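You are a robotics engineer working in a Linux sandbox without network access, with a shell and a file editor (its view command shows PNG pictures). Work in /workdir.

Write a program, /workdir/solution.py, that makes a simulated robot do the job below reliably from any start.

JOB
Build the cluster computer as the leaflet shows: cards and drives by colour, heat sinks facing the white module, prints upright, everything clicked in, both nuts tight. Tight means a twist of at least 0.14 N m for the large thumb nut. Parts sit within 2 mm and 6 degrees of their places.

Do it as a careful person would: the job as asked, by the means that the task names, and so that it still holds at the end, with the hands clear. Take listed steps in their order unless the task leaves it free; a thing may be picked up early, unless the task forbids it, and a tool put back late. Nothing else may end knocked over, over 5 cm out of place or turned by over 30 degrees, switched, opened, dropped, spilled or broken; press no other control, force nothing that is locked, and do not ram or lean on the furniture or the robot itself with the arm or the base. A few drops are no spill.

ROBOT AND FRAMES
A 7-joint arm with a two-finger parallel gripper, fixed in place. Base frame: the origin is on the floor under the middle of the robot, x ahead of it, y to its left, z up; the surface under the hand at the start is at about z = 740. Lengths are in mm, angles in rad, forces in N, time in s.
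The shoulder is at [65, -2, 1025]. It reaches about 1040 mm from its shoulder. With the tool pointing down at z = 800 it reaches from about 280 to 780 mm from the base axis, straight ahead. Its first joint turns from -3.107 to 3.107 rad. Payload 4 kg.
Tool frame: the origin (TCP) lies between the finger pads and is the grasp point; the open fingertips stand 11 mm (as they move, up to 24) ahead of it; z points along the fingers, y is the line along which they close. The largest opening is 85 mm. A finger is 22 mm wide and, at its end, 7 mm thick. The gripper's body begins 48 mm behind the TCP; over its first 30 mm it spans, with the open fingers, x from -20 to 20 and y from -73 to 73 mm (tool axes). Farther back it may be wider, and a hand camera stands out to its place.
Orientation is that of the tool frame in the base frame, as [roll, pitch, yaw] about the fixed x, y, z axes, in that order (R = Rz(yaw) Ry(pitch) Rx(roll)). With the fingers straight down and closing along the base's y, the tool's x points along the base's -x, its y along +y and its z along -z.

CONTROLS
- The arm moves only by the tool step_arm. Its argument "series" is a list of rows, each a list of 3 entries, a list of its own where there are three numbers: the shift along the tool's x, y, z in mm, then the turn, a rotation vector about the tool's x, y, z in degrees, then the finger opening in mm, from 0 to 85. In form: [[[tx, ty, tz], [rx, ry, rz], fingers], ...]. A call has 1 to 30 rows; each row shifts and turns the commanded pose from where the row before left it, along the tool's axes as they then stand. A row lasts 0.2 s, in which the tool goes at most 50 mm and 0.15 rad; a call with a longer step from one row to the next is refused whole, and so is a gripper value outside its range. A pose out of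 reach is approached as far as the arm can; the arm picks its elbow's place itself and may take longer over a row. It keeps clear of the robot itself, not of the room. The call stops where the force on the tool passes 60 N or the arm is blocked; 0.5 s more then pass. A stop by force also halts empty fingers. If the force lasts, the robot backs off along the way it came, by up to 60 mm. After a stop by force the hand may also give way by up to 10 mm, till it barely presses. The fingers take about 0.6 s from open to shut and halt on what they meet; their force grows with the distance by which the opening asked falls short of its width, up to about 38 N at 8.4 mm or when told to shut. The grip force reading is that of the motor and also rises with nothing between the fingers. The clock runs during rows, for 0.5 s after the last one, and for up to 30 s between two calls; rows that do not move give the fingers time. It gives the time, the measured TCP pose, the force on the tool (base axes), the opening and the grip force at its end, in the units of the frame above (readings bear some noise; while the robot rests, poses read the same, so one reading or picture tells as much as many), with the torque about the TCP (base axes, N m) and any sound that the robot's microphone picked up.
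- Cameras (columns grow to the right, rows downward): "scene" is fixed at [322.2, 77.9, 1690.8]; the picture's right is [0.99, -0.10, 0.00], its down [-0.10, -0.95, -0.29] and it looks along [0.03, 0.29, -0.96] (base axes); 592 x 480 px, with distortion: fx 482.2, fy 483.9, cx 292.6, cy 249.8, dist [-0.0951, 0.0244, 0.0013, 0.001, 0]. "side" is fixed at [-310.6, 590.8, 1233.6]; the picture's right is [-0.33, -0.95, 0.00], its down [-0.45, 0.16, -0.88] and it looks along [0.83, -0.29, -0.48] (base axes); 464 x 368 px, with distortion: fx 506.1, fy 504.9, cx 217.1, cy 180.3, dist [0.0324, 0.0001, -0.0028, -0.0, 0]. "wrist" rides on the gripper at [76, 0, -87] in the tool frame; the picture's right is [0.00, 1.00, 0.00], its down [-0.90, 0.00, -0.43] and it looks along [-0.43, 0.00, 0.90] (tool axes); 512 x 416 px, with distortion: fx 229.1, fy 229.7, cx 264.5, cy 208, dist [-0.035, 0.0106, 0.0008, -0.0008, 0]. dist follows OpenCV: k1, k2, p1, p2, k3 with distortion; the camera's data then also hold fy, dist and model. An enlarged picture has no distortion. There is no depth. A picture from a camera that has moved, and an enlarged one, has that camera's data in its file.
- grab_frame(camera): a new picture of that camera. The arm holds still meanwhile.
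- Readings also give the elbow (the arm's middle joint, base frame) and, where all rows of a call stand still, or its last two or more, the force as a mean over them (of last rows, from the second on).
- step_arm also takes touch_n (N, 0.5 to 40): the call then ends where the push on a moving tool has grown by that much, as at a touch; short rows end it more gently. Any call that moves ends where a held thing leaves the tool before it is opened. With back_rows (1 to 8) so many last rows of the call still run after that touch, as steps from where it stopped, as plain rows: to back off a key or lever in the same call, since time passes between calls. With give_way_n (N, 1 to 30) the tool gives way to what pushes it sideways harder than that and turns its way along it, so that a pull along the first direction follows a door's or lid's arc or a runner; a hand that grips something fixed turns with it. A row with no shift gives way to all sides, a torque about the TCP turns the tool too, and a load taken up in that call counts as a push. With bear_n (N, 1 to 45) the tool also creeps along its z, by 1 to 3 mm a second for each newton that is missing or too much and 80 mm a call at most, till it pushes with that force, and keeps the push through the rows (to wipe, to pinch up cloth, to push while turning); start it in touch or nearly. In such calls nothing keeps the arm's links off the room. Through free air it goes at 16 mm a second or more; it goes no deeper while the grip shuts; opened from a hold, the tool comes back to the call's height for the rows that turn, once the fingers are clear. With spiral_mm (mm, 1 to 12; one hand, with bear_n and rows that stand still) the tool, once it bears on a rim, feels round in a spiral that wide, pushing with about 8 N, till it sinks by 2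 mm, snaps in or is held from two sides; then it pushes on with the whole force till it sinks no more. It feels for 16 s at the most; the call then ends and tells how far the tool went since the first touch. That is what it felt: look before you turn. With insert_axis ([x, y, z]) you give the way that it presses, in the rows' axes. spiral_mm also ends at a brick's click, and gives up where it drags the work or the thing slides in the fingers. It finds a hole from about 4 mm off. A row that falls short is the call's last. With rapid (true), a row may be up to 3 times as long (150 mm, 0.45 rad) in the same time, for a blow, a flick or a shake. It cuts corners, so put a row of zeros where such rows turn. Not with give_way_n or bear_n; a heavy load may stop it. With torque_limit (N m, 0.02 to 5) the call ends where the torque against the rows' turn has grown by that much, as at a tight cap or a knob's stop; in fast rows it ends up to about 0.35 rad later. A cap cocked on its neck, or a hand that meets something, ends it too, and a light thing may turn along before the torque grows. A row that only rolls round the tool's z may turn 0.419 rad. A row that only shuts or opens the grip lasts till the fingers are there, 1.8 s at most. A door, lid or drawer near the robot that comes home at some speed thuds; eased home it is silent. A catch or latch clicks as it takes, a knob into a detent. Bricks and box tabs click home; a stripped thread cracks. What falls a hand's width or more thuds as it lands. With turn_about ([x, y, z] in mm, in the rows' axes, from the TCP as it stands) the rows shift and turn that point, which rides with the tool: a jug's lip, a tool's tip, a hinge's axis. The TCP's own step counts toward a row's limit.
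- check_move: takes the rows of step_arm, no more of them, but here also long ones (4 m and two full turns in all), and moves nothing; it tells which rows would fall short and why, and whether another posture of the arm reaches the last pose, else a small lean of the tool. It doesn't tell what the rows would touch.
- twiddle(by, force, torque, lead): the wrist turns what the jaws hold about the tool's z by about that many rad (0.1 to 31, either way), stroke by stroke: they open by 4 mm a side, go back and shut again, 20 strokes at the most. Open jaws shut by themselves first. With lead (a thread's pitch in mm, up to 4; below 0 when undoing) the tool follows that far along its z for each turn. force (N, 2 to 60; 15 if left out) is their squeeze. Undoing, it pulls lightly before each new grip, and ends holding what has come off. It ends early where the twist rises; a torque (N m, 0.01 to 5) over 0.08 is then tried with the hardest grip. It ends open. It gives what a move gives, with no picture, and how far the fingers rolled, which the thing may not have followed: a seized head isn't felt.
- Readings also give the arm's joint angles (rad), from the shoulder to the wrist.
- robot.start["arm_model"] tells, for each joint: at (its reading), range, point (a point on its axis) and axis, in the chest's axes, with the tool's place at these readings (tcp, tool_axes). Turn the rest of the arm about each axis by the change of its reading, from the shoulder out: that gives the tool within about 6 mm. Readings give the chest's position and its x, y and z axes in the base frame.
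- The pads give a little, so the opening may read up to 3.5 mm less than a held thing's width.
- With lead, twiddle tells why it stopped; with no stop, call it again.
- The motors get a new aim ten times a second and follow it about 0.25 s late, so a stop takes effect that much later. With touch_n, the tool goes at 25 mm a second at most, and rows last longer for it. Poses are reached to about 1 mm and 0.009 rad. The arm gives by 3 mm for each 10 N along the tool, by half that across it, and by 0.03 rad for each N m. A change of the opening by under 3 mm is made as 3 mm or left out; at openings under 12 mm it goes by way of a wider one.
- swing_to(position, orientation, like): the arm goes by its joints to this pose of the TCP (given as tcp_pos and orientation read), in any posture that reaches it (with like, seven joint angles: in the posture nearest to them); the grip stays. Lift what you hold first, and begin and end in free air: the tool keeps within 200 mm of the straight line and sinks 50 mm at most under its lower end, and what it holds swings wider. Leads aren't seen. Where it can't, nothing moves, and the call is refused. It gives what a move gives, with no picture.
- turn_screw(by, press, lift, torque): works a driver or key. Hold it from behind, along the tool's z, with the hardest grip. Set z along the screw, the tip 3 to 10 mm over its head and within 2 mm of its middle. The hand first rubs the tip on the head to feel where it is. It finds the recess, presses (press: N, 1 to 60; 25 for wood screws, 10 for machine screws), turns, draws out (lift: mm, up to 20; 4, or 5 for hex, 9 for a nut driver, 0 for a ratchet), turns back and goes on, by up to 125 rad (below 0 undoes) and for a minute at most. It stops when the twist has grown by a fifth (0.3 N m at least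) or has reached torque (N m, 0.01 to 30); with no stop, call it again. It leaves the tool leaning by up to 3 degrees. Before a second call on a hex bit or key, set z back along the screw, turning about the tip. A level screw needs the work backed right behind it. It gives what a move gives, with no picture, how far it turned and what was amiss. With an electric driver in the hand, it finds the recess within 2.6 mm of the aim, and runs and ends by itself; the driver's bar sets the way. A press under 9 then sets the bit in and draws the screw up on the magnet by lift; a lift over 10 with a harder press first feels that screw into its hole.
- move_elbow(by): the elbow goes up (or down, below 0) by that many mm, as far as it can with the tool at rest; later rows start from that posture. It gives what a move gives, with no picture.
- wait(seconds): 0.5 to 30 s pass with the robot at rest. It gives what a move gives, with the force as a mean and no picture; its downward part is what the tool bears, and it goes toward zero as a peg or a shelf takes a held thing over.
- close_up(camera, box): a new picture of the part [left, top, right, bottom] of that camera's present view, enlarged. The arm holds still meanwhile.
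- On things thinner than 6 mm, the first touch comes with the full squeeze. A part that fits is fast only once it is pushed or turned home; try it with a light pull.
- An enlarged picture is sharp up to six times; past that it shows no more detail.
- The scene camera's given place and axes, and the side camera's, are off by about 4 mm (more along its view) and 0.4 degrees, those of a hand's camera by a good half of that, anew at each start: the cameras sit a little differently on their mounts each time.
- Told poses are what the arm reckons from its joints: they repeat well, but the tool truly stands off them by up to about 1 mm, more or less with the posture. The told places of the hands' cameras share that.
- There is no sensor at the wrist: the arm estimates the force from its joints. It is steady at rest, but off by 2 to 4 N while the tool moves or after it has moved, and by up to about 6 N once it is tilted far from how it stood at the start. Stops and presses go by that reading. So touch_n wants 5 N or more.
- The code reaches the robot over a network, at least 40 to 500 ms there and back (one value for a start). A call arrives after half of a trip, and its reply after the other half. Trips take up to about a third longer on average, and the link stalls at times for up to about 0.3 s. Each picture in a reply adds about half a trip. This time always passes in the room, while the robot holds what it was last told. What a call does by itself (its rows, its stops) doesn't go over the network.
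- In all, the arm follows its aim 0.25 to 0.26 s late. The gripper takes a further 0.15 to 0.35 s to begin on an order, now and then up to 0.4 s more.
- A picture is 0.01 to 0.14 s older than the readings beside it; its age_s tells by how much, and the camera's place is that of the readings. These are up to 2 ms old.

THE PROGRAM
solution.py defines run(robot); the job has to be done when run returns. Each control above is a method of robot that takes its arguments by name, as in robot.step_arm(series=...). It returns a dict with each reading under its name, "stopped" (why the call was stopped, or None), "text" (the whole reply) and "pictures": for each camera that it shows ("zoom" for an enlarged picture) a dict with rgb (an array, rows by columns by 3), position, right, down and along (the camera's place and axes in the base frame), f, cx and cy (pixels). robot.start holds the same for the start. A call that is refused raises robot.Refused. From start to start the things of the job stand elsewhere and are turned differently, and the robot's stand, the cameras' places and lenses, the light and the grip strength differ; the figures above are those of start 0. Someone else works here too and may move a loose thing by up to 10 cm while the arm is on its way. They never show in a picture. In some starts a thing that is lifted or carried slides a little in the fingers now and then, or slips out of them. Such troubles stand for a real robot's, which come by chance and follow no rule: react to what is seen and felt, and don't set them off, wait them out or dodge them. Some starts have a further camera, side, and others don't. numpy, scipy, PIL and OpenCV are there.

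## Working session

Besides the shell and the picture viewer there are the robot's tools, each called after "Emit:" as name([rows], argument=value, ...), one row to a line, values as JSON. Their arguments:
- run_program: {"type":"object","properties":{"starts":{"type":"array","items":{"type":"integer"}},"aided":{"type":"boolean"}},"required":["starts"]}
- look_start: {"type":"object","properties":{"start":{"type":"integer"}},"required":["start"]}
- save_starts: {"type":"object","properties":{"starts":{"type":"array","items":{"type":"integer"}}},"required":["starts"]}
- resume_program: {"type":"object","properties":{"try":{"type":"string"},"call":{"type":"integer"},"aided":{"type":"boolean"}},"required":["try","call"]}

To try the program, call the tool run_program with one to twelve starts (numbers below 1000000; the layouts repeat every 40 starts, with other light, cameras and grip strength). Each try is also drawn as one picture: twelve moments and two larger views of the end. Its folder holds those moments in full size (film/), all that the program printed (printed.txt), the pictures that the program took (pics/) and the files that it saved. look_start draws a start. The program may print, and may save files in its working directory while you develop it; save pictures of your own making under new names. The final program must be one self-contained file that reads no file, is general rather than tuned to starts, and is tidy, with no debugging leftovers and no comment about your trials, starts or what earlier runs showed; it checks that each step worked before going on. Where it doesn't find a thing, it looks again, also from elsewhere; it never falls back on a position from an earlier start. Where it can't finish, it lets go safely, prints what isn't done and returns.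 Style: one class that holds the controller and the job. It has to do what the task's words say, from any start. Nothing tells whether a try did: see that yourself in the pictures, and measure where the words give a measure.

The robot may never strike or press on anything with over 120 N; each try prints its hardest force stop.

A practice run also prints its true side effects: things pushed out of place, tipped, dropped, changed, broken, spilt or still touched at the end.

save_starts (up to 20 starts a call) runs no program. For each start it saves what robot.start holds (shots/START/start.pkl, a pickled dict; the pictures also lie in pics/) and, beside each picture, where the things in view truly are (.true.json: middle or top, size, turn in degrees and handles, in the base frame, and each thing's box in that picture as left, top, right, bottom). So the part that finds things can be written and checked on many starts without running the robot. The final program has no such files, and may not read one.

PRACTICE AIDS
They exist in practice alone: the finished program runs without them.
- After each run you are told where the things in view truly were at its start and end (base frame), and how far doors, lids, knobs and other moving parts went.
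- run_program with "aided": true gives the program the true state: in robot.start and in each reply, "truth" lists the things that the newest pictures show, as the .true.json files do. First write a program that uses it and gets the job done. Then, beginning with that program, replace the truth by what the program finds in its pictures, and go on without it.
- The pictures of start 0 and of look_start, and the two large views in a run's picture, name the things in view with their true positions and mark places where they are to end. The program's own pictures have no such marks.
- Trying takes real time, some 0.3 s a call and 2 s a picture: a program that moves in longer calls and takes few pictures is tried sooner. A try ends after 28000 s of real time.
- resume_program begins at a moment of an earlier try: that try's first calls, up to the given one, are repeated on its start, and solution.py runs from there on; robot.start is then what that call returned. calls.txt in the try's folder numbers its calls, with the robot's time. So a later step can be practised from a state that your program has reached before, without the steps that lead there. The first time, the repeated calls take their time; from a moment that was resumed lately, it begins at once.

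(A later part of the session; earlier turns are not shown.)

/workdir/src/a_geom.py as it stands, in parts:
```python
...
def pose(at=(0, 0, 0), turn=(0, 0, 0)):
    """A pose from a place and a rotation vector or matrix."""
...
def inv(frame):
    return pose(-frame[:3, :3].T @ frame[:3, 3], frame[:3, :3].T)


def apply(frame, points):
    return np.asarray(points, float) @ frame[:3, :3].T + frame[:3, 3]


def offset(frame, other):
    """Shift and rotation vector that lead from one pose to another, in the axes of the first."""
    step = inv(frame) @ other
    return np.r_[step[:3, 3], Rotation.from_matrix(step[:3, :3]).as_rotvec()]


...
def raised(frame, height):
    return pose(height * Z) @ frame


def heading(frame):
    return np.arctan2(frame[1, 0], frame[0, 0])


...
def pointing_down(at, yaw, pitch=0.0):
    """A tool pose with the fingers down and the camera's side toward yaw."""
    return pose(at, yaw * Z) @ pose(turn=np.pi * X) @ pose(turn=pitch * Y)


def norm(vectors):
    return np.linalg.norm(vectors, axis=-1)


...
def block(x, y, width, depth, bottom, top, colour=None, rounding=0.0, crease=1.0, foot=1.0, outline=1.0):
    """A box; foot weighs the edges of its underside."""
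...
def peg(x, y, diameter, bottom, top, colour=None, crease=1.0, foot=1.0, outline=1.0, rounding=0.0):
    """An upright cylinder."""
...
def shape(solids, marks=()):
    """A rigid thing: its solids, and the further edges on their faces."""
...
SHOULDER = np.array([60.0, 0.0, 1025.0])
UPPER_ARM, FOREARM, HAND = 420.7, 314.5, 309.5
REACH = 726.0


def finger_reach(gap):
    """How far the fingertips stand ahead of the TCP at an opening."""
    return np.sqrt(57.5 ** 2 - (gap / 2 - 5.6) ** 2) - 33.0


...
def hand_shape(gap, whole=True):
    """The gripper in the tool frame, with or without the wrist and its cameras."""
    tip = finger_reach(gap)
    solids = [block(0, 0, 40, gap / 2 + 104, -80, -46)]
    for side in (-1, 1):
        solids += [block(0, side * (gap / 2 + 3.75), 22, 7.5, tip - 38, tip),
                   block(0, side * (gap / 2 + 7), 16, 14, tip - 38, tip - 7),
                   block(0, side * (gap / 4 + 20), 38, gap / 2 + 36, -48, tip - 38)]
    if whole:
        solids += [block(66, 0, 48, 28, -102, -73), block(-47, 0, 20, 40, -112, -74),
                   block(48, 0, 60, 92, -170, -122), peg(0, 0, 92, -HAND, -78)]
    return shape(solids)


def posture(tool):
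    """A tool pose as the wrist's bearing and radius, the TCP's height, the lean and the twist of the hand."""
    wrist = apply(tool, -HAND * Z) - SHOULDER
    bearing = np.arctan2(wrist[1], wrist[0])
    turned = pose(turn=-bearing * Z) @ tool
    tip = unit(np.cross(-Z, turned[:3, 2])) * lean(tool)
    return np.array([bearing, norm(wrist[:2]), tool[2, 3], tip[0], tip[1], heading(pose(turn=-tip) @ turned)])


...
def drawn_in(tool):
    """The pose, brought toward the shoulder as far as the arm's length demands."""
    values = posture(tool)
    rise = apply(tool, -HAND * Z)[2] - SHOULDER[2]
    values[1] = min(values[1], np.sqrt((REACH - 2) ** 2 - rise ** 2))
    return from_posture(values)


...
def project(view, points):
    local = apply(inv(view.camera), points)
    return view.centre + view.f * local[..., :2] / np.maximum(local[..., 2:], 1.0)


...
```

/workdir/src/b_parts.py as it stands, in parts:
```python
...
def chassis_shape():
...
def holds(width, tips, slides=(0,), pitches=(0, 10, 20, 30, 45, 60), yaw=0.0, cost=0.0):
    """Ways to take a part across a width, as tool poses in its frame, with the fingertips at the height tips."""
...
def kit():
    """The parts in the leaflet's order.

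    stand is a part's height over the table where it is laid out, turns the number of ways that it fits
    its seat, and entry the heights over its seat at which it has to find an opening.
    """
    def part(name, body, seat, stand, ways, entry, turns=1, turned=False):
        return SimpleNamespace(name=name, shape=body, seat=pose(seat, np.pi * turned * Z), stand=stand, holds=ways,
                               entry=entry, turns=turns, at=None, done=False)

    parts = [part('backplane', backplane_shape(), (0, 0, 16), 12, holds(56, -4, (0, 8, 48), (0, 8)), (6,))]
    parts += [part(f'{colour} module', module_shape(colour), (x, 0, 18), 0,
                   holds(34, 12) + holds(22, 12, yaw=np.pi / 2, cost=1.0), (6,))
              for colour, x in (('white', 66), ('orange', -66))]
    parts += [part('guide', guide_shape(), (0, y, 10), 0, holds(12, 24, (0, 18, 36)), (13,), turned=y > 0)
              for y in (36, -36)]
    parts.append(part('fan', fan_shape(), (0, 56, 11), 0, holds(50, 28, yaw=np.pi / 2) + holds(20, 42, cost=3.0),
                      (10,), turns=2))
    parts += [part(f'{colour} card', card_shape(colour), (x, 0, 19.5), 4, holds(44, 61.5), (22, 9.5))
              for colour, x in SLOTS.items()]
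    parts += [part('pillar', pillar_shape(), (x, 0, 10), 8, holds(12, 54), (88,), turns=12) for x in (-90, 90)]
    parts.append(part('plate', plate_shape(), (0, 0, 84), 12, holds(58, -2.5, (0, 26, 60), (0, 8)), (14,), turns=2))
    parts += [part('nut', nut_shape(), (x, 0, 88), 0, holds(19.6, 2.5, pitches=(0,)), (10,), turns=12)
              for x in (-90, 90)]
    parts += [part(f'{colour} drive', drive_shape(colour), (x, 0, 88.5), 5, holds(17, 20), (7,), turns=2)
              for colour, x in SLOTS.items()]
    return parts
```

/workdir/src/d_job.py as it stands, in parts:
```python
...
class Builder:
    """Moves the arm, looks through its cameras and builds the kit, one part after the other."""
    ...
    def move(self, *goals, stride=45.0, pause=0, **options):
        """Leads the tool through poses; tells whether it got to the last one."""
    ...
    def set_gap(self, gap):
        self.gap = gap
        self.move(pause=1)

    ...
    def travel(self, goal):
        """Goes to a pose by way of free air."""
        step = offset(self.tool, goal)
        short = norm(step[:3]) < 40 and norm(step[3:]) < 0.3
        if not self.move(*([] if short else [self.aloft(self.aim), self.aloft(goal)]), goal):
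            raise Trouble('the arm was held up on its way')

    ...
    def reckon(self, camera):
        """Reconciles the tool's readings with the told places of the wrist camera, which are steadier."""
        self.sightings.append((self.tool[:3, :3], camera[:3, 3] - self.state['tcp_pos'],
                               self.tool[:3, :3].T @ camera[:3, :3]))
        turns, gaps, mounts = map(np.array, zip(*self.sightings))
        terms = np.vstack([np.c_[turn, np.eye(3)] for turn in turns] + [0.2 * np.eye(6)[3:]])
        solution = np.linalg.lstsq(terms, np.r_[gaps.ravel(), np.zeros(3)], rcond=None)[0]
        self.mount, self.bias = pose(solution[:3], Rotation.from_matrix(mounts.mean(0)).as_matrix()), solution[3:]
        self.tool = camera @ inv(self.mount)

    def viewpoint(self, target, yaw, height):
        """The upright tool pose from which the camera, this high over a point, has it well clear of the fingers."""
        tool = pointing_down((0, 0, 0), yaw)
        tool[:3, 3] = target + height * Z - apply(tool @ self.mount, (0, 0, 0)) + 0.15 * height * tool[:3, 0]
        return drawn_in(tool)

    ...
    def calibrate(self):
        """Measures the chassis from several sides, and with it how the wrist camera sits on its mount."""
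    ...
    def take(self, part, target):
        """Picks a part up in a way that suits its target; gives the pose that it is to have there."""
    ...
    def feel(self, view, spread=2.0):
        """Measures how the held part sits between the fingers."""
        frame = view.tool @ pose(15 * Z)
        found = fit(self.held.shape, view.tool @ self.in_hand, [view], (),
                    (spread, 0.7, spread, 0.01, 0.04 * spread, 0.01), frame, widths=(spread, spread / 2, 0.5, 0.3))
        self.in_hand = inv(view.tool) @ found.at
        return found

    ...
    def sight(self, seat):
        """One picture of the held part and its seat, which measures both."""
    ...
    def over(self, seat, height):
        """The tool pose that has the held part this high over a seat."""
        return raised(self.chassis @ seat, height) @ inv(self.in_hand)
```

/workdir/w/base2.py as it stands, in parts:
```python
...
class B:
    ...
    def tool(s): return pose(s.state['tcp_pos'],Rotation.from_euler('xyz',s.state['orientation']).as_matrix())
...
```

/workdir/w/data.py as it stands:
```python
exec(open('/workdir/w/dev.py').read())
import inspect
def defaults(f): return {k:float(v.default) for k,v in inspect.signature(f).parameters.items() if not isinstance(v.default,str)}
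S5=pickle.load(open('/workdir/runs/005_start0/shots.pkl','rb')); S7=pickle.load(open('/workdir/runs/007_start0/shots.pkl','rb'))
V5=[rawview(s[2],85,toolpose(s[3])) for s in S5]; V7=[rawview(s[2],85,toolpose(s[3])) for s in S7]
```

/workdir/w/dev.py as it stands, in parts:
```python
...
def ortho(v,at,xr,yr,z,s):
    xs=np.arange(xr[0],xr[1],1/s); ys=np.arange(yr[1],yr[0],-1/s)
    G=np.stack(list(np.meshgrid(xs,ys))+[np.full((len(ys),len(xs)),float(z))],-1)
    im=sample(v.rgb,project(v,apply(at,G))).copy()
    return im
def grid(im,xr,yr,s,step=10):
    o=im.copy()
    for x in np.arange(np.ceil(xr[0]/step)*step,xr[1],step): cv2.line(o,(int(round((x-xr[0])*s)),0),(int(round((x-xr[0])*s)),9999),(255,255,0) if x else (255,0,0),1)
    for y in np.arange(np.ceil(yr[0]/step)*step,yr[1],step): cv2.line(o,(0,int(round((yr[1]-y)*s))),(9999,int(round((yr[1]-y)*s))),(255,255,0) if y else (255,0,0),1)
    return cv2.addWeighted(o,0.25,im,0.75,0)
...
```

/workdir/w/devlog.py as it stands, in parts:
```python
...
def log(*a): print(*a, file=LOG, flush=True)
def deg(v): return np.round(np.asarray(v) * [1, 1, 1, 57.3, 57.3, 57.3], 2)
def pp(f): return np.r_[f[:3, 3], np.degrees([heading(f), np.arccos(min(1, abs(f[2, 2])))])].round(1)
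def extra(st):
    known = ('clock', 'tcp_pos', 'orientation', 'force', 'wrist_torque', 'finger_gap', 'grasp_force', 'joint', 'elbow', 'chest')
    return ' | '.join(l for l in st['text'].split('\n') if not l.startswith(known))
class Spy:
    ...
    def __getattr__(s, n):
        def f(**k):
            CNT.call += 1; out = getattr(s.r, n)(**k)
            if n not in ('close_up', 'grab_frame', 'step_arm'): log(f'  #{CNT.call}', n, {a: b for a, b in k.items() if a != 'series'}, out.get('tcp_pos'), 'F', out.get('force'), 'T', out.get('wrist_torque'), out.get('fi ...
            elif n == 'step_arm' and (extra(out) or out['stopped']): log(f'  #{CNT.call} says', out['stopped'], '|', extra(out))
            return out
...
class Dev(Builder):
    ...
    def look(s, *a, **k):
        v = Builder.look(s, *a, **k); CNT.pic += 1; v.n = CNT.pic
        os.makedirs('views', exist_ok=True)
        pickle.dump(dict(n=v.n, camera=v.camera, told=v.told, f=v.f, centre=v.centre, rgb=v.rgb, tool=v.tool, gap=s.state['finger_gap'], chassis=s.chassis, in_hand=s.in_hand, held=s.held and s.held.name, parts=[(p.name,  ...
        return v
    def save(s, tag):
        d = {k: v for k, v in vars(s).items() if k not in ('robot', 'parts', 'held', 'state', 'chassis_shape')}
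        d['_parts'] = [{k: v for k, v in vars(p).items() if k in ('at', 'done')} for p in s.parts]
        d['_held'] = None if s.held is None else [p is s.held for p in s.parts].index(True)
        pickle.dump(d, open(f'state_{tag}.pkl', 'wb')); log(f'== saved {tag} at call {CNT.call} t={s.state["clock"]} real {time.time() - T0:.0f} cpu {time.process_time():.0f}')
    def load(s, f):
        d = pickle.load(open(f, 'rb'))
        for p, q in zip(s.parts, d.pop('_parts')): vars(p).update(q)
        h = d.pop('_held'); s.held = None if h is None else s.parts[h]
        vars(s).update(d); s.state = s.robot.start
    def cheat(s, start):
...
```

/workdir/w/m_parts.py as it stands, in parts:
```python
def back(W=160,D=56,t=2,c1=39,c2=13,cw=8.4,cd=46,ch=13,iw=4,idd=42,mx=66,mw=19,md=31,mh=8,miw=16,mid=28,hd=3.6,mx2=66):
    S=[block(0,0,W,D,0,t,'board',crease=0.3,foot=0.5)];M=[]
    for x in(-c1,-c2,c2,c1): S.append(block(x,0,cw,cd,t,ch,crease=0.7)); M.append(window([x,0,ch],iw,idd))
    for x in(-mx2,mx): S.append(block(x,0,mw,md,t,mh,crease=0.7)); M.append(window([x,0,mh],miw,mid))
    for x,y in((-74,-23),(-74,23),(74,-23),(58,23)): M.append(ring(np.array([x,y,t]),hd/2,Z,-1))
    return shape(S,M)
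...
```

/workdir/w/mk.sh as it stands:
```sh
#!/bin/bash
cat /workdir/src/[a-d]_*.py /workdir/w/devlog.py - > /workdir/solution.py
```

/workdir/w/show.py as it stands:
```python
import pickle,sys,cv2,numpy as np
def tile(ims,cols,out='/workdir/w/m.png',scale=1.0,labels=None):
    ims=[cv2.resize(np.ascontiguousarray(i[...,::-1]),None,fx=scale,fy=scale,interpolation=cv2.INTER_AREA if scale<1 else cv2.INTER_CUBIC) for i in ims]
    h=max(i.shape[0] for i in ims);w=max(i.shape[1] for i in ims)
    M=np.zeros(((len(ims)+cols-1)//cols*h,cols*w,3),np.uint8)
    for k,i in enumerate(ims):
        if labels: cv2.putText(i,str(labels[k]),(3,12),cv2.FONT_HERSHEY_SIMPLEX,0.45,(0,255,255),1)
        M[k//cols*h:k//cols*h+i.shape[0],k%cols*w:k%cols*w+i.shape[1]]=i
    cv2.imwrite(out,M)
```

View /workdir/w/m.png

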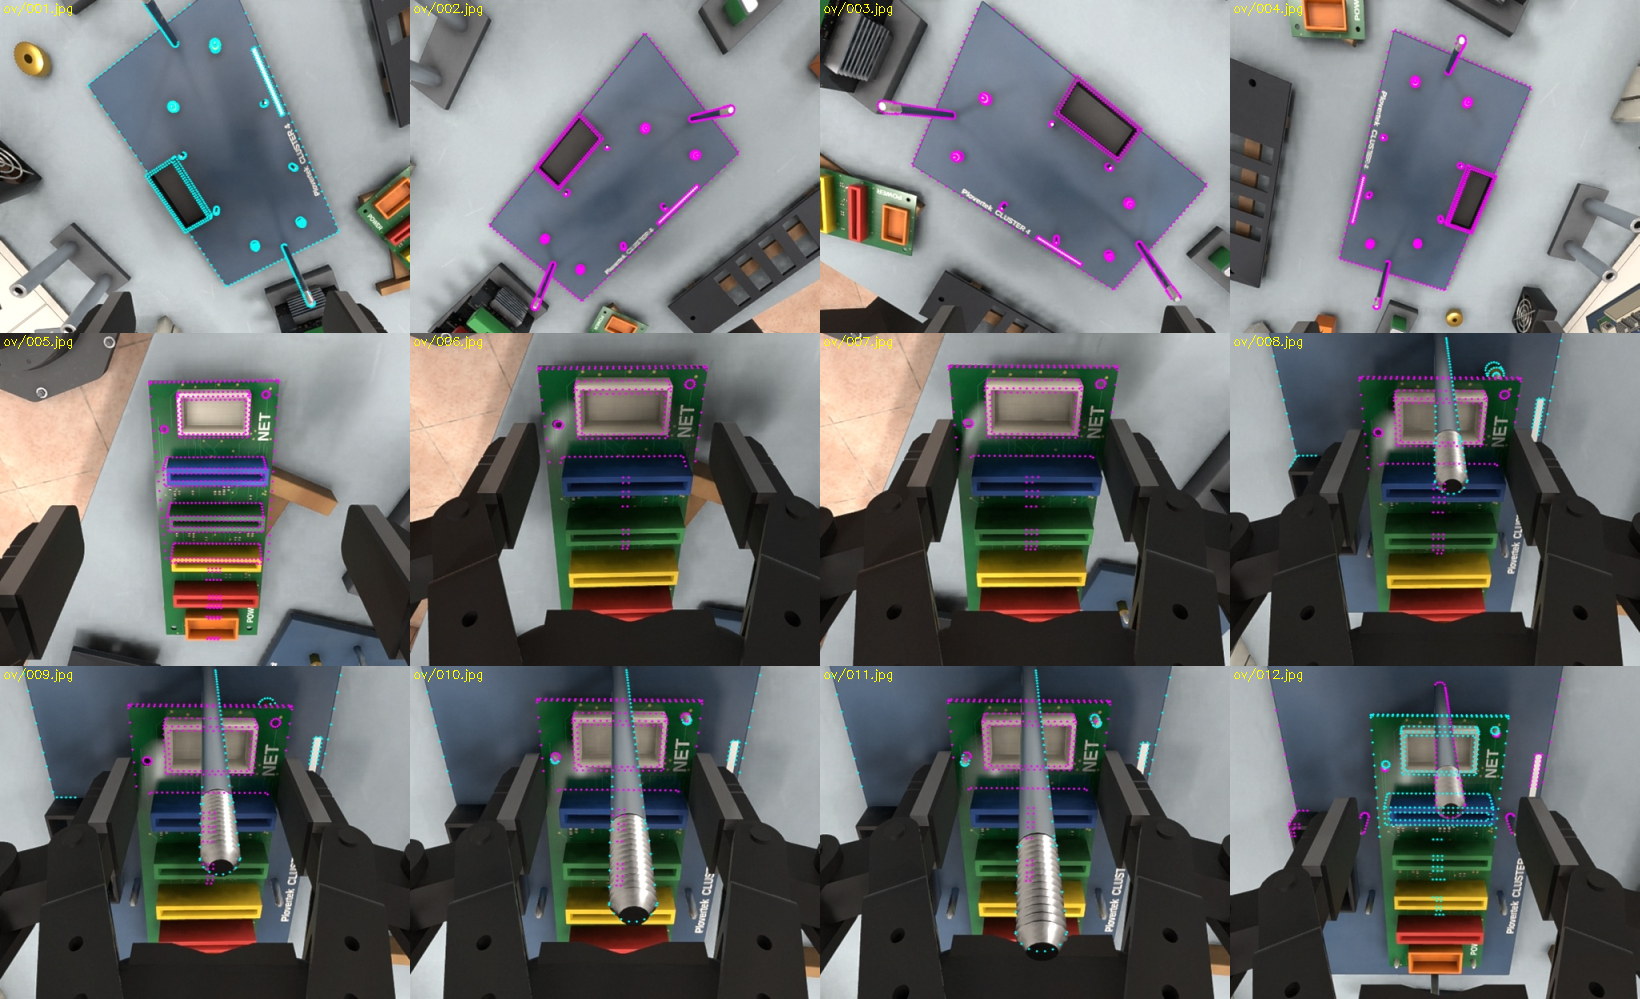

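```bash
cd /workdir; cat >> w/dev.py <<'E'
def loadview(run,n):
    d=pickle.load(open(glob.glob(f'/workdir/runs/{run:03d}_*/views/{n:03d}.pkl')[0],'rb'))
    v=SimpleNamespace(**d); v.image=cv2.GaussianBlur(v.rgb.astype(np.float32),(0,0),1.0); v.cover=[(hand_shape(round(min(v.gap,85)),False),v.tool)]
    return v
E
python3 - <<'E'
s=open('/workdir/src/a_geom.py').read()
a=s.index("    tip = finger_reach(gap)\n"); b=s.index("def posture")
s=s[:a]+'''    tip = finger_reach(gap)
    solids = [block(0, 0, 40, 86, -100, -71)]
    for side in (-1, 1):
        solids += [block(0, side * (gap / 2 + 3.75), 22, 7.5, tip - 38, tip),
                   block(0, side * (gap / 2 + 7), 16, 14, tip - 38, tip - 7),
                   block(0, side * (gap / 2 + 15), 28, 28, tip - 66, tip - 38),
                   block(0, side * (gap / 4 + 41), 22, gap / 2 + 22, -96, tip - 56)]
        for share in (0.2, 0.5, 0.8):
            y, z = 13 + share * (gap / 2 - 5.6), -84 + share * (tip + 33)
            solids.append(block(0, side * y, 39, 13 + gap / 10, z - 11, z + 13))
    if whole:
        solids += [block(66, 0, 48, 28, -102, -73), block(-47, 0, 20, 40, -112, -74),
                   block(48, 0, 60, 92, -170, -122), peg(0, 0, 84, -HAND, -78)]
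    return shape(solids)


'''+s[b:]
open('/workdir/src/a_geom.py','w').write(s)
E
cat > w/t4.py <<'E'
exec(open('/workdir/w/data.py').read())
ims=[]
vs=[loadview(8,n) for n in (5,6,7,12)]
for i in (21,19): V7[i].camera=V7[i].told@pickle.load(open('w/fix0.pkl','rb'))[1]; V7[i].tool=V7[i].told@inv(pose([75.7,0,-87],(inv(V7[i].tool)@V7[i].told)[:3,:3])); V7[i].gap=85; vs.append(V7[i])
for v in vs:
    im=np.clip(255*(v.rgb/255.)**0.6,0,255).astype(np.uint8)
    m=np.zeros(im.shape[:2],np.uint8)
    for s in hand_shape(round(min(85,v.gap)),False).solids:
        h=cv2.convexHull(project(v,apply(v.tool,s.corners)).astype(np.float32)).astype(np.int32); cv2.fillConvexPoly(m,h,1)
    im[(m>0)&(cv2.erode(m,np.ones((3,3)))==0)]=(255,0,255); ims.append(im)
tile(ims,3)
E
python3 w/t4.py
```

```text
(no output)
```

View /workdir/w/m.png

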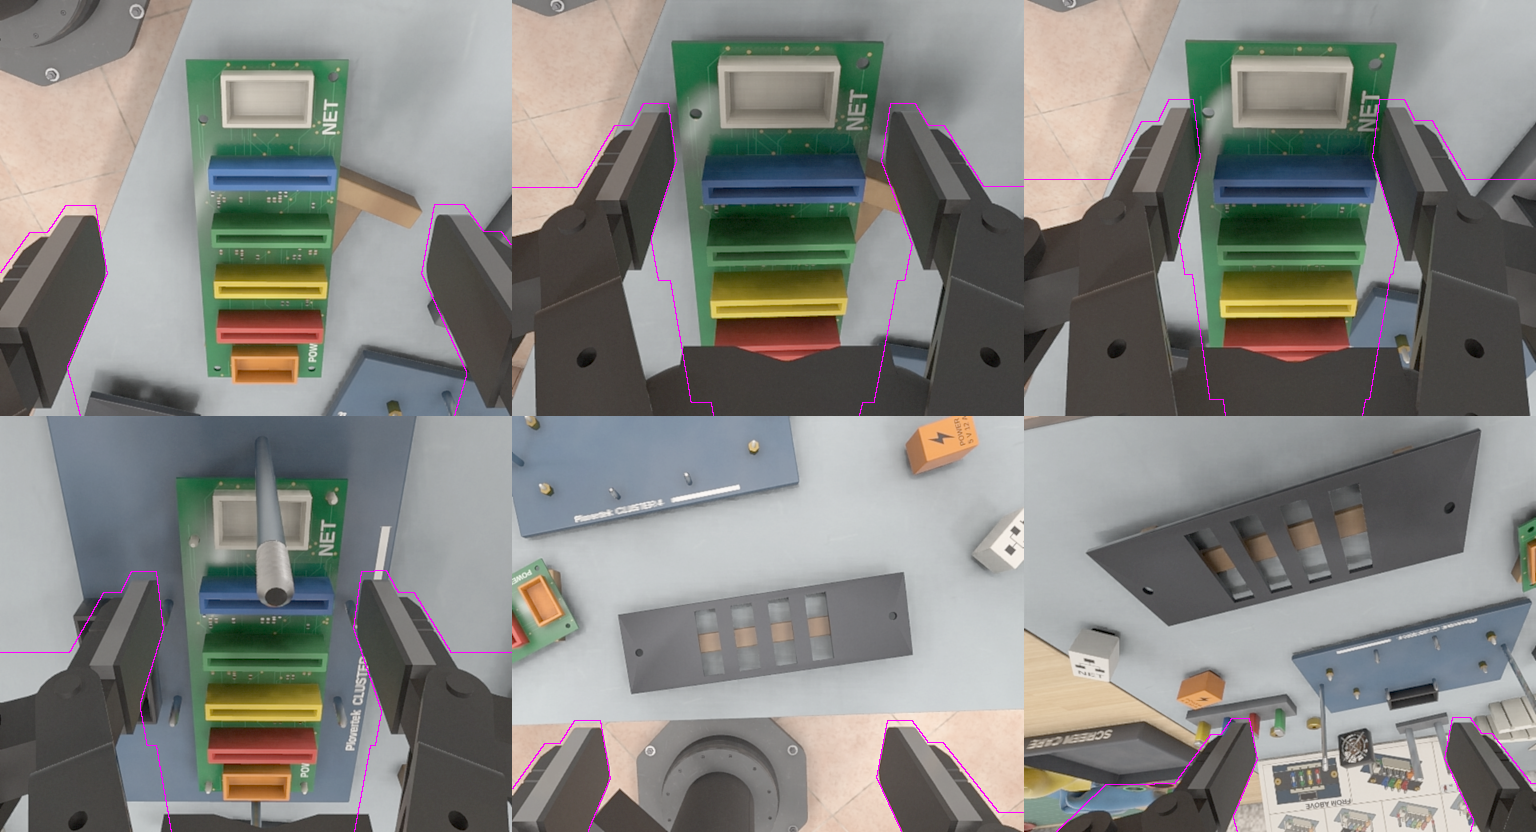

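```bash
cd /workdir; cat > w/t4.py <<'E'
exec(open('/workdir/w/data.py').read())
ims=[]
for n in (5,6,7,12):
    v=loadview(8,n); v.cover=[]
    if n in (5,6):
        YZ=pose(turn=np.array([[0,0,1],[1,0,0],[0,1,0.]]))
        XZ=pose(turn=np.array([[1,0,0],[0,0,-1],[0,1,0.]]))
        g=min(v.gap,85); v.rgb=np.clip(255*(v.rgb/255.)**0.45,0,255).astype(np.uint8)
        print(g,finger_reach(g))
        ims.append(grid(ortho(v,v.tool@YZ,(-70,70),(-60,30),11,5),(-70,70),(-60,30),5,10))
        ims.append(grid(ortho(v,v.tool@XZ,(-30,30),(-60,30),g/2,5),(-30,30),(-60,30),5,10))
        ims.append(grid(ortho(v,v.tool@XZ,(-30,30),(-60,30),-g/2,5),(-30,30),(-60,30),5,10))
cv2.imwrite('w/m.png',np.vstack([np.hstack(ims[:3]),np.hstack(ims[3:])])[...,::-1])
v=loadview(8,6); ray=(inv(v.tool)@v.camera)[:3,:3]@np.r_[(np.array([270,347])-v.centre)/v.f,1]; e=(inv(v.tool)@v.camera)[:3,3]; print(e,[e+ray*(x-e[0])/ray[0] for x in (20,30,37)])
E
python3 w/t4.py
```

```text
85 11.098072520236073
66.0 17.55185456538662
[ 75.33  -1.35 -86.05] [array([ 20.  ,  -0.45, -55.23]), array([ 30.  ,  -0.61, -60.8 ]), array([ 37.  ,  -0.73, -64.7 ])]
```

View /workdir/w/m.png

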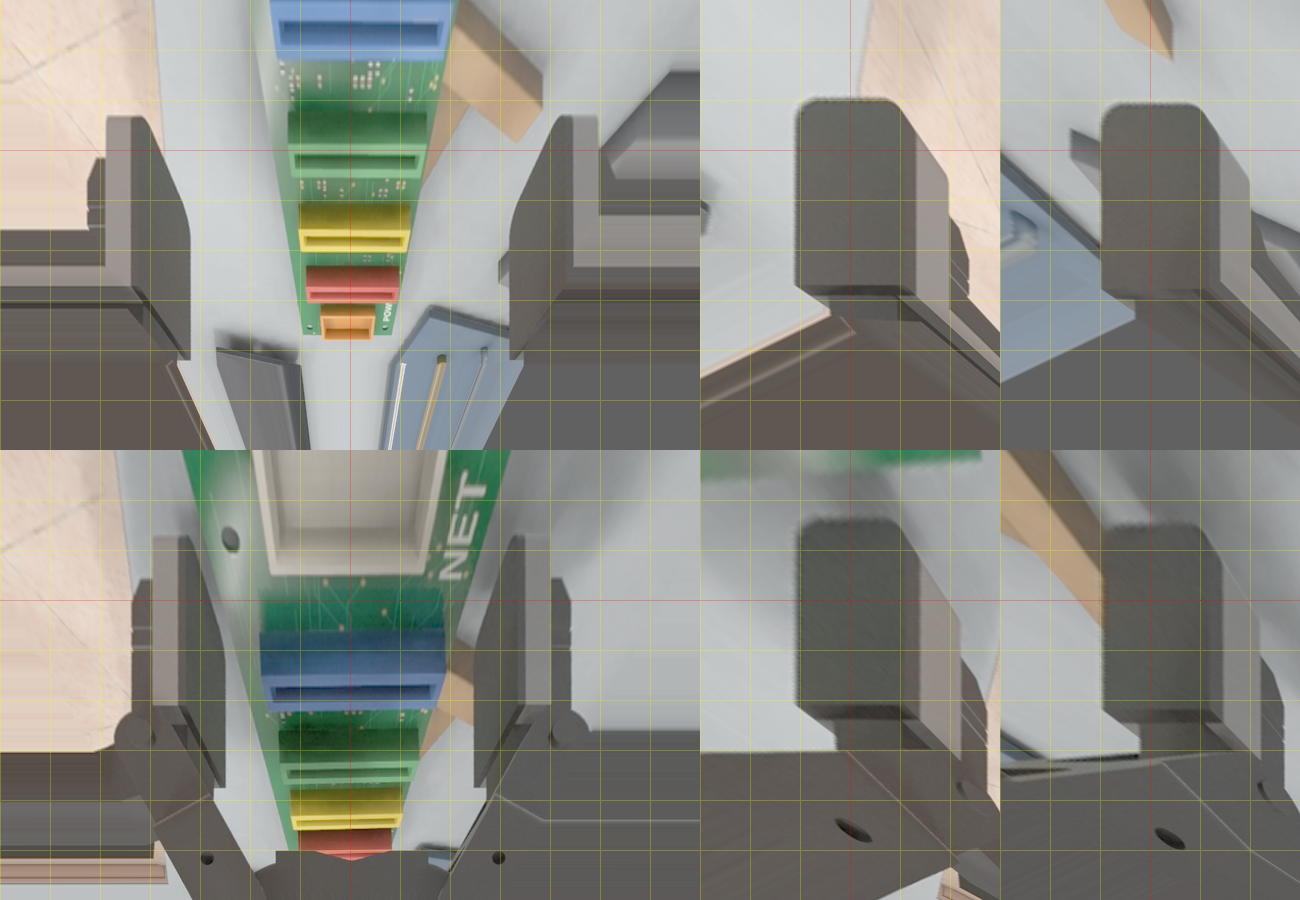

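```bash
cd /workdir; python3 - <<'E'
s=open('/workdir/src/a_geom.py').read()
s=s.replace("solids = [block(0, 0, 40, 86, -100, -71)]","solids = [block(0, 0, 74, 76, -100, -65)]")
s=s.replace("block(0, side * (gap / 2 + 3.75), 22, 7.5, tip - 38, tip),","block(0, side * (gap / 2 + 3.75), 22, 7.5, tip - 38, tip - 3),\n                   block(0, side * (gap / 2 + 3.75), 17, 7.5, tip - 3, tip),")
s=s.replace("block(0, side * (gap / 2 + 7), 16, 14, tip - 38, tip - 7),","block(0, side * (gap / 2 + 7), 14, 14, tip - 38, tip - 9),")
s=s.replace("block(0, side * (gap / 2 + 15), 28, 28, tip - 66, tip - 38),","block(0, side * (gap / 2 + 12), 28, 22, tip - 60, tip - 38),")
s=s.replace("39, 13 + gap / 10, z - 11, z + 13))","39, 9 + gap / 10, z - 11, z + 13))")
s=s.replace("** 2) - 33.0","** 2) - 33.3")
open('/workdir/src/a_geom.py','w').write(s)
s=open('/workdir/src/d_job.py').read()
s=s.replace('''        terms = np.vstack([np.c_[turn, np.eye(3)] for turn in turns] + [0.2 * np.eye(6)[3:]])
        solution = np.linalg.lstsq(terms, np.r_[gaps.ravel(), np.zeros(3)], rcond=None)[0]
''','''        terms = np.vstack([np.c_[turn, np.eye(3)] for turn in turns] + [0.2 * np.eye(6)[:3]])
        solution = np.linalg.lstsq(terms, np.r_[gaps.ravel(), 0.2 * CAMERA_MOUNT], rcond=None)[0]
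''')
open('/workdir/src/d_job.py','w').write(s)
s=open('/workdir/src/a_geom.py').read()
s=s.replace("REACH = 726.0\n","REACH = 726.0\nCAMERA_MOUNT = np.array([76.0, 0.0, -87.0])\n")
open('/workdir/src/a_geom.py','w').write(s)
E
w/mk.sh <<'E'
def run(robot):
    r=Spy(robot)
    def st(rows,g=0,**k):
        o=robot.step_arm(series=[[[0,0,z],[0,0,0],g] for z in rows],**k); log(rows,g,k,o['tcp_pos'],o['force'],o['finger_gap'],o['clock'],extra(o))
    log(robot.start['tcp_pos'])
    st([2]*5,touch_n=8); st([0]*3); st([0]*5,bear_n=20); st([0]*3); st([0]*5,bear_n=20); st([0]*3)
    for i in range(4): st([-2,0,0])
    st([0]*5,bear_n=30); st([0]*3)
    st([0],62); st([0]*3,62); st([-2,0,0],62); st([-2,0,0],62); st([-10,0,0],62); st([-10,0,0],62);st([-10,0,0],62)
    o=robot.grab_frame(camera='wrist')
    for t in o.get('truth',[]):
        if 'back' in t['name']: log(t)
E
```

```text
(no output)
```

Emit:
resume_program(try="runs/008_start0", call=21, aided=true)

```text
start 0: the program ran to its end; ended at 60 s after 20 calls; force stops 0; side effects: none; picture: runs/009_start0/film.png
truly, at the start (base frame, mm): cluster chassis middle [410.0, 380.0, 789.0], turned -37.0 degrees; cream card guide middle [370.0, 590.0, 760.0], turned -34.0 degrees; cream card guide middle [417.0, 625.0, 760.0], turned -53.0 degrees; cooling fan middle [581.0, 449.0, 765.0], turned 153.0 degrees; silver pillar middle [480.0, 526.0, 785.0], turned -31.0 degrees; silver pillar middle [517.0, 504.0, 785.0], turned -31.0 degrees; black top plate middle [361.0, 217.0, 754.0], turned -39.0 degrees; green backplane middle [208.0, 372.0, 758.0], turned 160.0 degrees; orange power module middle [532.0, 217.0, 754.0], turned 60.0 degrees; white network module middle [518.0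, 138.0, 754.0], turned 94.0 degrees; red compute card middle [268.0, 486.0, 782.0], turned -42.0 degrees; red flash drive middle [569.0, 284.0, 763.0], turned -42.0 degrees; yellow compute card middle [223.0, 527.0, 782.0], turned -42.0 degrees; yellow flash drive middle [617.0, 242.0, 763.0], turned -42.0 degrees; green compute card middle [290.0, 466.0, 782.0], turned -42.0 degrees; green flash drive middle [545.0, 306.0, 763.0], turned -42.0 degrees
truly, at the end (base frame, mm): cluster chassis middle [410.0, 380.0, 789.0], turned -37.0 degrees; cream card guide middle [370.0, 590.0, 760.0], turned -34.0 degrees; cream card guide middle [417.0, 625.0, 760.0], turned -53.0 degrees; cooling fan middle [581.0, 449.0, 765.0], turned 153.0 degrees; silver pillar middle [480.0, 526.0, 785.0], turned -31.0 degrees; silver pillar middle [517.0, 504.0, 785.0], turned -31.0 degrees; black top plate middle [361.0, 217.0, 754.0], turned -39.0 degrees; green backplane middle [404.0, 372.0, 763.0], turned -37.0 degrees; orange power module middle [532.0, 217.0, 754.0], turned 60.0 degrees; white network module middle [518.0, 138.0, 754.0], turned 94.0 degrees; red compute card middle [268.0, 486.0, 782.0], turned -42.0 degrees; red flash drive middle [569.0, 284.0, 763.0], turned -42.0 degrees; yellow compute card middle [223.0, 527.0, 782.0], turned -42.0 degrees; yellow flash drive middle [617.0, 242.0, 763.0], turned -42.0 degrees; green compute card middle [290.0, 466.0, 782.0], turned -42.0 degrees; green flash drive middle [545.0, 306.0, 763.0], turned -42.0 degrees
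```

```bash
cd /workdir; cat $(ls -d runs/* | tail -1)/log.txt | cut -c1-260
```

```text
[441.6, 344.1, 779.2]
[2, 2, 2, 2, 2] 0 {'touch_n': 8} [442.3, 344.0, 772.9] [-0.6, -1.3, 6.5] 56.4 36.8 
[0, 0, 0] 0 {} [442.3, 344.0, 772.9] [-0.6, -1.1, 6.5] 56.4 37.9 mean force: [-0.62, -1.27, 6.56]
[0, 0, 0, 0, 0] 0 {'bear_n': 20} [442.0, 344.1, 771.1] [-3.8, -4.1, 19.1] 56.0 39.5 mean force: [-3.33, -3.5, 16.71]
[0, 0, 0] 0 {} [442.0, 344.1, 771.1] [-3.8, -4.1, 19.4] 56.0 40.6 mean force: [-3.82, -4.05, 19.28]
[0, 0, 0, 0, 0] 0 {'bear_n': 20} [442.0, 344.1, 771.0] [-4.4, -4.5, 21.2] 56.0 42.2 mean force: [-3.96, -4.16, 19.8]
[0, 0, 0] 0 {} [442.0, 344.1, 771.0] [-4.3, -4.6, 21.2] 56.0 43.3 mean force: [-4.3, -4.52, 21.23]
[-2, 0, 0] 0 {} [442.1, 344.0, 771.0] [-2.5, -3.2, 16.0] 56.0 44.5 mean force: [-2.54, -3.16, 15.83]
[-2, 0, 0] 0 {} [442.1, 344.0, 771.0] [-2.2, -2.8, 13.7] 56.0 45.6 mean force: [-2.06, -2.82, 13.95]
[-2, 0, 0] 0 {} [442.1, 344.0, 771.0] [-1.0, -2.1, 10.2] 56.0 46.8 mean force: [-1.09, -2.09, 10.15]
[-2, 0, 0] 0 {} [442.1, 344.0, 771.0] [-0.2, -1.3, 6.4] 56.0 47.9 mean force: [-0.11, -1.36, 6.3]
[0, 0, 0, 0, 0] 0 {'bear_n': 30} [442.4, 344.0, 769.1] [-5.9, -5.9, 29.0] 56.0 49.5 mean force: [-4.8, -5.03, 23.84]
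[0, 0, 0] 0 {} [442.4, 344.0, 769.0] [-6.1, -6.0, 29.4] 56.0 50.6 mean force: [-6.1, -5.86, 29.53]
[0] 62 {} [442.0, 343.9, 770.1] [-1.0, -1.7, -0.8] 61.6 53.5 mean force: [-0.8, -1.71, -0.75]
[0, 0, 0] 62 {} [442.0, 343.9, 770.1] [-0.8, -1.6, -0.9] 61.6 54.7 mean force: [-0.84, -1.72, -0.88]
[-2, 0, 0] 62 {} [442.9, 344.9, 766.8] [-2.3, -1.7, 20.5] 63.6 55.9 mean force: [-2.67, -1.93, 20.31]
[-2, 0, 0] 62 {} [442.9, 344.9, 767.0] [-1.7, -1.5, 17.3] 63.2 57.0 mean force: [-1.88, -1.54, 17.44]
[-10, 0, 0] 62 {} [441.3, 343.8, 768.1] [-0.8, 0.3, 0.4] 61.6 57.9 mean force: [-0.58, 0.43, 0.65] | stopped in row 3: the held thing left the tool; the commanded pose is now the measured one
[-10, 0, 0] 62 {} [441.3, 343.5, 778.3] [0.3, 0.9, -0.4] 61.6 59.1 mean force: [0.02, 0.64, -0.24]
[-10, 0, 0] 62 {} [441.4, 343.4, 788.3] [-1.3, -0.6, -0.5] 61.6 60.2 mean force: [-1.17, -0.49, -0.29]
{'name': 'green backplane', 'centre': [404.0, 372.0, 763.0], 'size': [160.0, 56.0, 13.0], 'yaw': -37.0, 'tilt': 0, 'foot_top_z': [756.0, 769.0]}
```

```bash
cd /workdir; cat > w/t4.py <<'E'
exec(open('/workdir/w/data.py').read())
_,fix=pickle.load(open('w/fix0.pkl','rb'))
v=V5[10]; v.camera=v.told@fix
h=cv2.cvtColor(v.rgb,cv2.COLOR_RGB2HSV); m=((h[...,0]>15)&(h[...,0]<30)&(h[...,1]>120)).astype(np.uint8)
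n,l,st,c=cv2.connectedComponentsWithStats(m)
for k in range(1,n):
    if st[k,4]>200:
        ray=v.camera[:3,:3]@np.r_[(c[k]-v.centre)/v.f,1]; print(st[k],v.camera[:3,3]+ray*(747-v.camera[2,3])/ray[2])
E
python3 w/t4.py
python3 - <<'E'
s=open('/workdir/src/d_job.py').read()
s+='''
    def height_over(self, seat):
        """How high the held part is over its seat, by the tool's pose."""
        return offset(self.chassis @ seat, self.tool @ self.in_hand)[2]

    def push(self, force, spiral=None):
        """Bears straight down with a force, then eases off; tells whether a click was heard."""
        options = {'spiral_mm': spiral} if spiral else {}
        self.move(pause=5, bear_n=force, insert_axis=(self.tool[:3, :3].T @ -Z).tolist(), **options)
        clicked = self.heard_click()
        self.move(raised(self.aim, 0.45 * max(self.state['force'][2], 0)))
        self.aim = self.tool
        return clicked

    def heard_click(self):
        return any(line.startswith('heard') and ('snap' in line or 'click' in line)
                   for line in self.state['text'].splitlines())

    def line_up(self, seat, height):
        """Brings the held part to a height over its seat, and exactly over it."""
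        for _ in range(3):
            self.move(self.over(seat, height), stride=15)
            miss = self.sight(seat)
            if norm(miss[:2]) < 0.7 and norm(miss[3:]) < 0.02:
                return

    def insert(self, seat):
        """Sets the held part into its seat; tells whether it clicked."""
        part = self.held
        self.travel(self.over(seat, part.entry[0] + 15))
        self.sight(seat)
        self.line_up(seat, part.entry[0] + 3)
        self.move(raised(self.aim, -part.entry[0] - 12), touch_n=8, stride=5)
        clicked = self.heard_click()
        self.sight(seat)
        if part.name == 'nut':
            return False
        clicked |= self.push(28, 2.5 if self.height_over(seat) > 4 else None)
        self.sight(seat)
        return clicked

    def let_go(self):
        """Opens the fingers and draws them back."""
        self.set_gap(min(85.0, self.hold.width + 6))
        self.held = None
        clear = drawn_in(self.tool @ pose(-45 * Z))
        self.move(clear) or self.move(clear)

    def press_home(self, part):
        """Presses on a part that stands in its seat; tells whether it clicked."""
        top = part.shape.corners[:, 2].max()
        spot = apply(part.at, (13 if part.name == 'backplane' else 0, 0, top))
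        tool = pointing_down(spot + finger_reach(0) * Z, heading(self.tool))
        self.gap = 0.0
        self.move(raised(tool, 12), pause=3)
        self.move(raised(tool, -6), touch_n=8, stride=5)
        clicked = self.heard_click() | self.push(35)
        self.move(raised(tool, 30)) or self.move(raised(tool, 30))
        return clicked
'''
open('/workdir/src/d_job.py','w').write(s)
s=open('/workdir/src/b_parts.py').read()
s=s.replace("(0, 0, 16), 12, holds(56, -4, (0, 8, 48), (0, 8)), (6,))","(0, 0, 15), 12, holds(56, -2.5, (0, 8, 48), (0, 8)), (7,))")
open('/workdir/src/b_parts.py','w').write(s)
s=open('/workdir/w/devlog.py').read()
s=s.replace("""elif n == 'step_arm' and (extra(out) or out['stopped']): log(f'  #{CNT.call} says', out['stopped'], '|', extra(out))""","""elif n == 'step_arm' and extra(out): log(f'  #{CNT.call} says', extra(out).replace('the force on the tool changed by as much as was asked; the commanded pose now lies on the row\\'s line, as far along as the tool got', 'touch'))
            if 'truth' in out: s.truth = {t['name'] + str(t['centre'][:2]): t for t in out['truth']}""")
s=s.replace("'chest')","'chest', 'mean force')")
open('/workdir/w/devlog.py','w').write(s)
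E
```

```text
[ 370  174   92   97 6516] [567.73 367.52 747.  ]
[ 113  186   91   96 6473] [614.47 335.68 747.  ]
```

```bash
cd /workdir; cat >> w/devlog.py <<'E'
    def cheat0(s):
        s.cheat(0); N = {p.name: p for p in s.parts}
        N['blue card'].at = pose((245.5, 506.5, 744), np.radians(-42) * Z) @ pose(-2 * X); N['blue drive'].at = pose((593, 263, 745), np.radians(-42) * Z)
        for p, xy in zip([p for p in s.parts if p.name == 'nut'], ((567.5, 367.3), (614.5, 335.7))): p.at = pose(xy + (740,))
    def orbit(s, tag, heights=(210, 250, 210, 250)):
        centre = apply(s.chassis, (0, 10, 20)); outward = np.arctan2(*(centre - SHOULDER)[1::-1]); s.gap = 85
        for twist, h in zip((-2.0, -0.7, 0.7, 2.0), heights):
            s.travel(s.viewpoint(centre, outward + twist, h)); v = s.look(apply(s.chassis, s.chassis_shape.corners * 1.05)); log('orbit', tag, v.n)
    def truths(s, word):
        out = s.robot.grab_frame(camera='scene')
        for t in out.get('truth', []):
            if word in t['name']: log('   TRUTH', t['name'], apply(inv(s.chassis), t['centre']), t['foot_top_z'], t['yaw'], t['tilt'])
    def simple(s, k):
        p = s.parts[k]; log('=====', k, p.name)
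        goal = s.take(p, s.chassis @ p.seat); seat = inv(s.chassis) @ goal
        s.feel(s.look(apply(s.tool @ s.in_hand, p.shape.corners * 1.1)))
        clicked = s.insert(seat)
        if p.name == 'nut': s.save(f'nut{k}'); return
        s.let_go(); p.at = s.chassis @ p.seat; p.done = True; s.truths(p.name.split()[-1])
        if not clicked and p.name not in ('plate',): log('PRESS', s.press_home(p)); s.truths(p.name.split()[-1])
        s.save(str(k))
    def sight(s, seat):
        m = Builder.sight(s, seat); log('    sight miss', deg(m), 'by tool', round(s.height_over(seat), 1)); return m
    def plan(s, part, target):
        t0 = time.process_time(); r = Builder.plan(s, part, target)
        log('    plan', r and (r.hold.width, r.hold.tool[:3, 3], round(r.hold.cost, 2), posture(r.source @ r.hold.tool), posture(r.goal @ r.hold.tool)), f'{time.process_time() - t0:.1f}s'); return r
E
w/mk.sh <<'E'
def run(robot):
    b=Dev(robot); b.cheat0()
    b.calibrate(); log('chassis',pp(b.chassis),'err',deg(offset(np.eye(4),b.camera_error)),b.mount[:3,3],b.bias)
    try:
        for k in range(6):
            b.simple(k)
            if k in (0,5): b.orbit(k)
        b.save('end')
    except Exception: log(traceback.format_exc())
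E
```

```text
(no output)
```

Emit:
run_program(starts=[0], aided=true)

```text
start 0: the program ran to its end; ended at 62 s after 45 calls; force stops 0; side effects: none; picture: runs/010_start0/film.png
truly, at the start (base frame, mm): cluster chassis middle [410.0, 380.0, 789.0], turned -37.0 degrees; cream card guide middle [370.0, 590.0, 760.0], turned -34.0 degrees; cream card guide middle [417.0, 625.0, 760.0], turned -53.0 degrees; cooling fan middle [581.0, 449.0, 765.0], turned 153.0 degrees; silver pillar middle [480.0, 526.0, 785.0], turned -31.0 degrees; silver pillar middle [517.0, 504.0, 785.0], turned -31.0 degrees; black top plate middle [361.0, 217.0, 754.0], turned -39.0 degrees; green backplane middle [208.0, 372.0, 758.0], turned 160.0 degrees; orange power module middle [532.0, 217.0, 754.0], turned 60.0 degrees; white network module middle [518.0, 138.0, 754.0], turned 94.0 degrees; red compute card middle [268.0, 486.0, 782.0], turned -42.0 degrees; red flash drive middle [569.0, 284.0, 763.0], turned -42.0 degrees; yellow compute card middle [223.0, 527.0, 782.0], turned -42.0 degrees; yellow flash drive middle [617.0, 242.0, 763.0], turned -42.0 degrees; green compute card middle [290.0, 466.0, 782.0], turned -42.0 degrees; green flash drive middle [545.0, 306.0, 763.0], turned -42.0 degrees
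truly, at the end (base frame, mm): cluster chassis middle [410.0, 380.0, 789.0], turned -37.0 degrees; cream card guide middle [370.0, 590.0, 760.0], turned -34.0 degrees; cream card guide middle [417.0, 625.0, 760.0], turned -53.0 degrees; cooling fan middle [581.0, 449.0, 765.0], turned 153.0 degrees; silver pillar middle [480.0, 526.0, 785.0], turned -31.0 degrees; silver pillar middle [517.0, 504.0, 785.0], turned -31.0 degrees; black top plate middle [361.0, 217.0, 754.0], turned -39.0 degrees; green backplane middle [404.0, 372.0, 761.0], turned -37.0 degrees; orange power module middle [532.0, 217.0, 754.0], turned 60.0 degrees; white network module middle [576.0, 183.0, 754.0], turned 98.0 degrees; red compute card middle [268.0, 486.0, 782.0], turned -42.0 degrees; red flash drive middle [569.0, 284.0, 763.0], turned -42.0 degrees; yellow compute card middle [223.0, 527.0, 782.0], turned -42.0 degrees; yellow flash drive middle [617.0, 242.0, 763.0], turned -42.0 degrees; green compute card middle [290.0, 466.0, 782.0], turned -42.0 degrees; green flash drive middle [545.0, 306.0, 763.0], turned -42.0 degrees
```

```bash
cd /workdir; cat $(ls -d runs/* | tail -1)/log.txt | grep -v 'fit\[' | grep -v "move.*[0-9] $" | cut -c1-220
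```

```text
chassis [404.1 373.1 740.1 -37.1   0. ] err [-1.25 -0.66  2.27 -0.14 -0.21  0.1 ] [ 75.73   0.06 -86.98] [0.17 0.92 1.09]
===== 0 backplane
    plan (56, array([ 0.  ,  0.  , 17.16]), 0.0, array([  1.19, 400.36, 769.16,   0.  ,  -0.  ,   1.6 ]), array([  0.83, 507.55, 772.23,   0.  ,  -0.  ,  -1.47])) 0.7s
    sight miss [ 0.42  0.25 23.09 -0.03  0.14 -0.1 ] by tool 23.1
    sight miss [ 0.48 -0.59 10.09 -0.18  0.03 -0.05] by tool 10.1
    sight miss [ 0.29 -0.4  10.46 -0.16  0.05 -0.05] by tool 10.5
  #24 says stopped in row 4: touch
  #24 move [404.3 372.6 763.6 -37.1   0.5] miss [ -0.05  -0.31 -11.03   0.1   -0.19   0.17] {'touch_n': 8, 'stride': 5} F [-1.7, 0.2, 1.0] gap 56.0 t=37.1 STOP
    sight miss [-0.16  0.37  2.    0.14  0.36 -0.11] by tool 2.0
  #26 says heard: snap
  #26 move [404.4 372.9 774.7 -37.3   0.5] miss [ 0.36  0.12  1.28  0.11 -0.12 -0.11] {'pause': 5, 'bear_n': 28, 'insert_axis': [-0.0019400916427853541, 0.009087936018800619, 0.9999568217994894]} F [-6.7, -6.0, 26.3] gap
  #27 move [404.6 372.6 785.2 -37.2   0.6] miss [ 0.    0.13 11.83 -0.11 -0.    0.  ]  F [-1.6, -1.5, 3.3] gap 56.0 t=39.6 STOP
    sight miss [ 0.05  0.03  0.71  0.21  0.39 -0.1 ] by tool 0.7
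   TRUTH green backplane [ 0.18 -0.78 21.16] [755.0, 768.0] -37.0 0
== saved 0 at call 31 t=42.2 real 50 cpu 3
orbit 0 13
orbit 0 14
orbit 0 15
orbit 0 16
===== 1 white module
    plan (34, array([ 0.  ,  0.  , 35.06]), 0.0, array([  0.29, 478.34, 775.06,  -0.  ,  -0.  ,   1.35]), array([  0.7 , 517.72, 792.93,  -0.  ,  -0.  ,  -1.35])) 0.1s
Traceback (most recent call last):
  File "solution.py", line 943, in run
    b.simple(k)
    ~~~~~~~~^^^
  File "solution.py", line 926, in simple
    goal = s.take(p, s.chassis @ p.seat); seat = inv(s.chassis) @ goal
  File "solution.py", line 743, in take
    raise Trouble(f'the fingers missed the {part.name}')
<run_path>.Trouble: the fingers missed the white module
```

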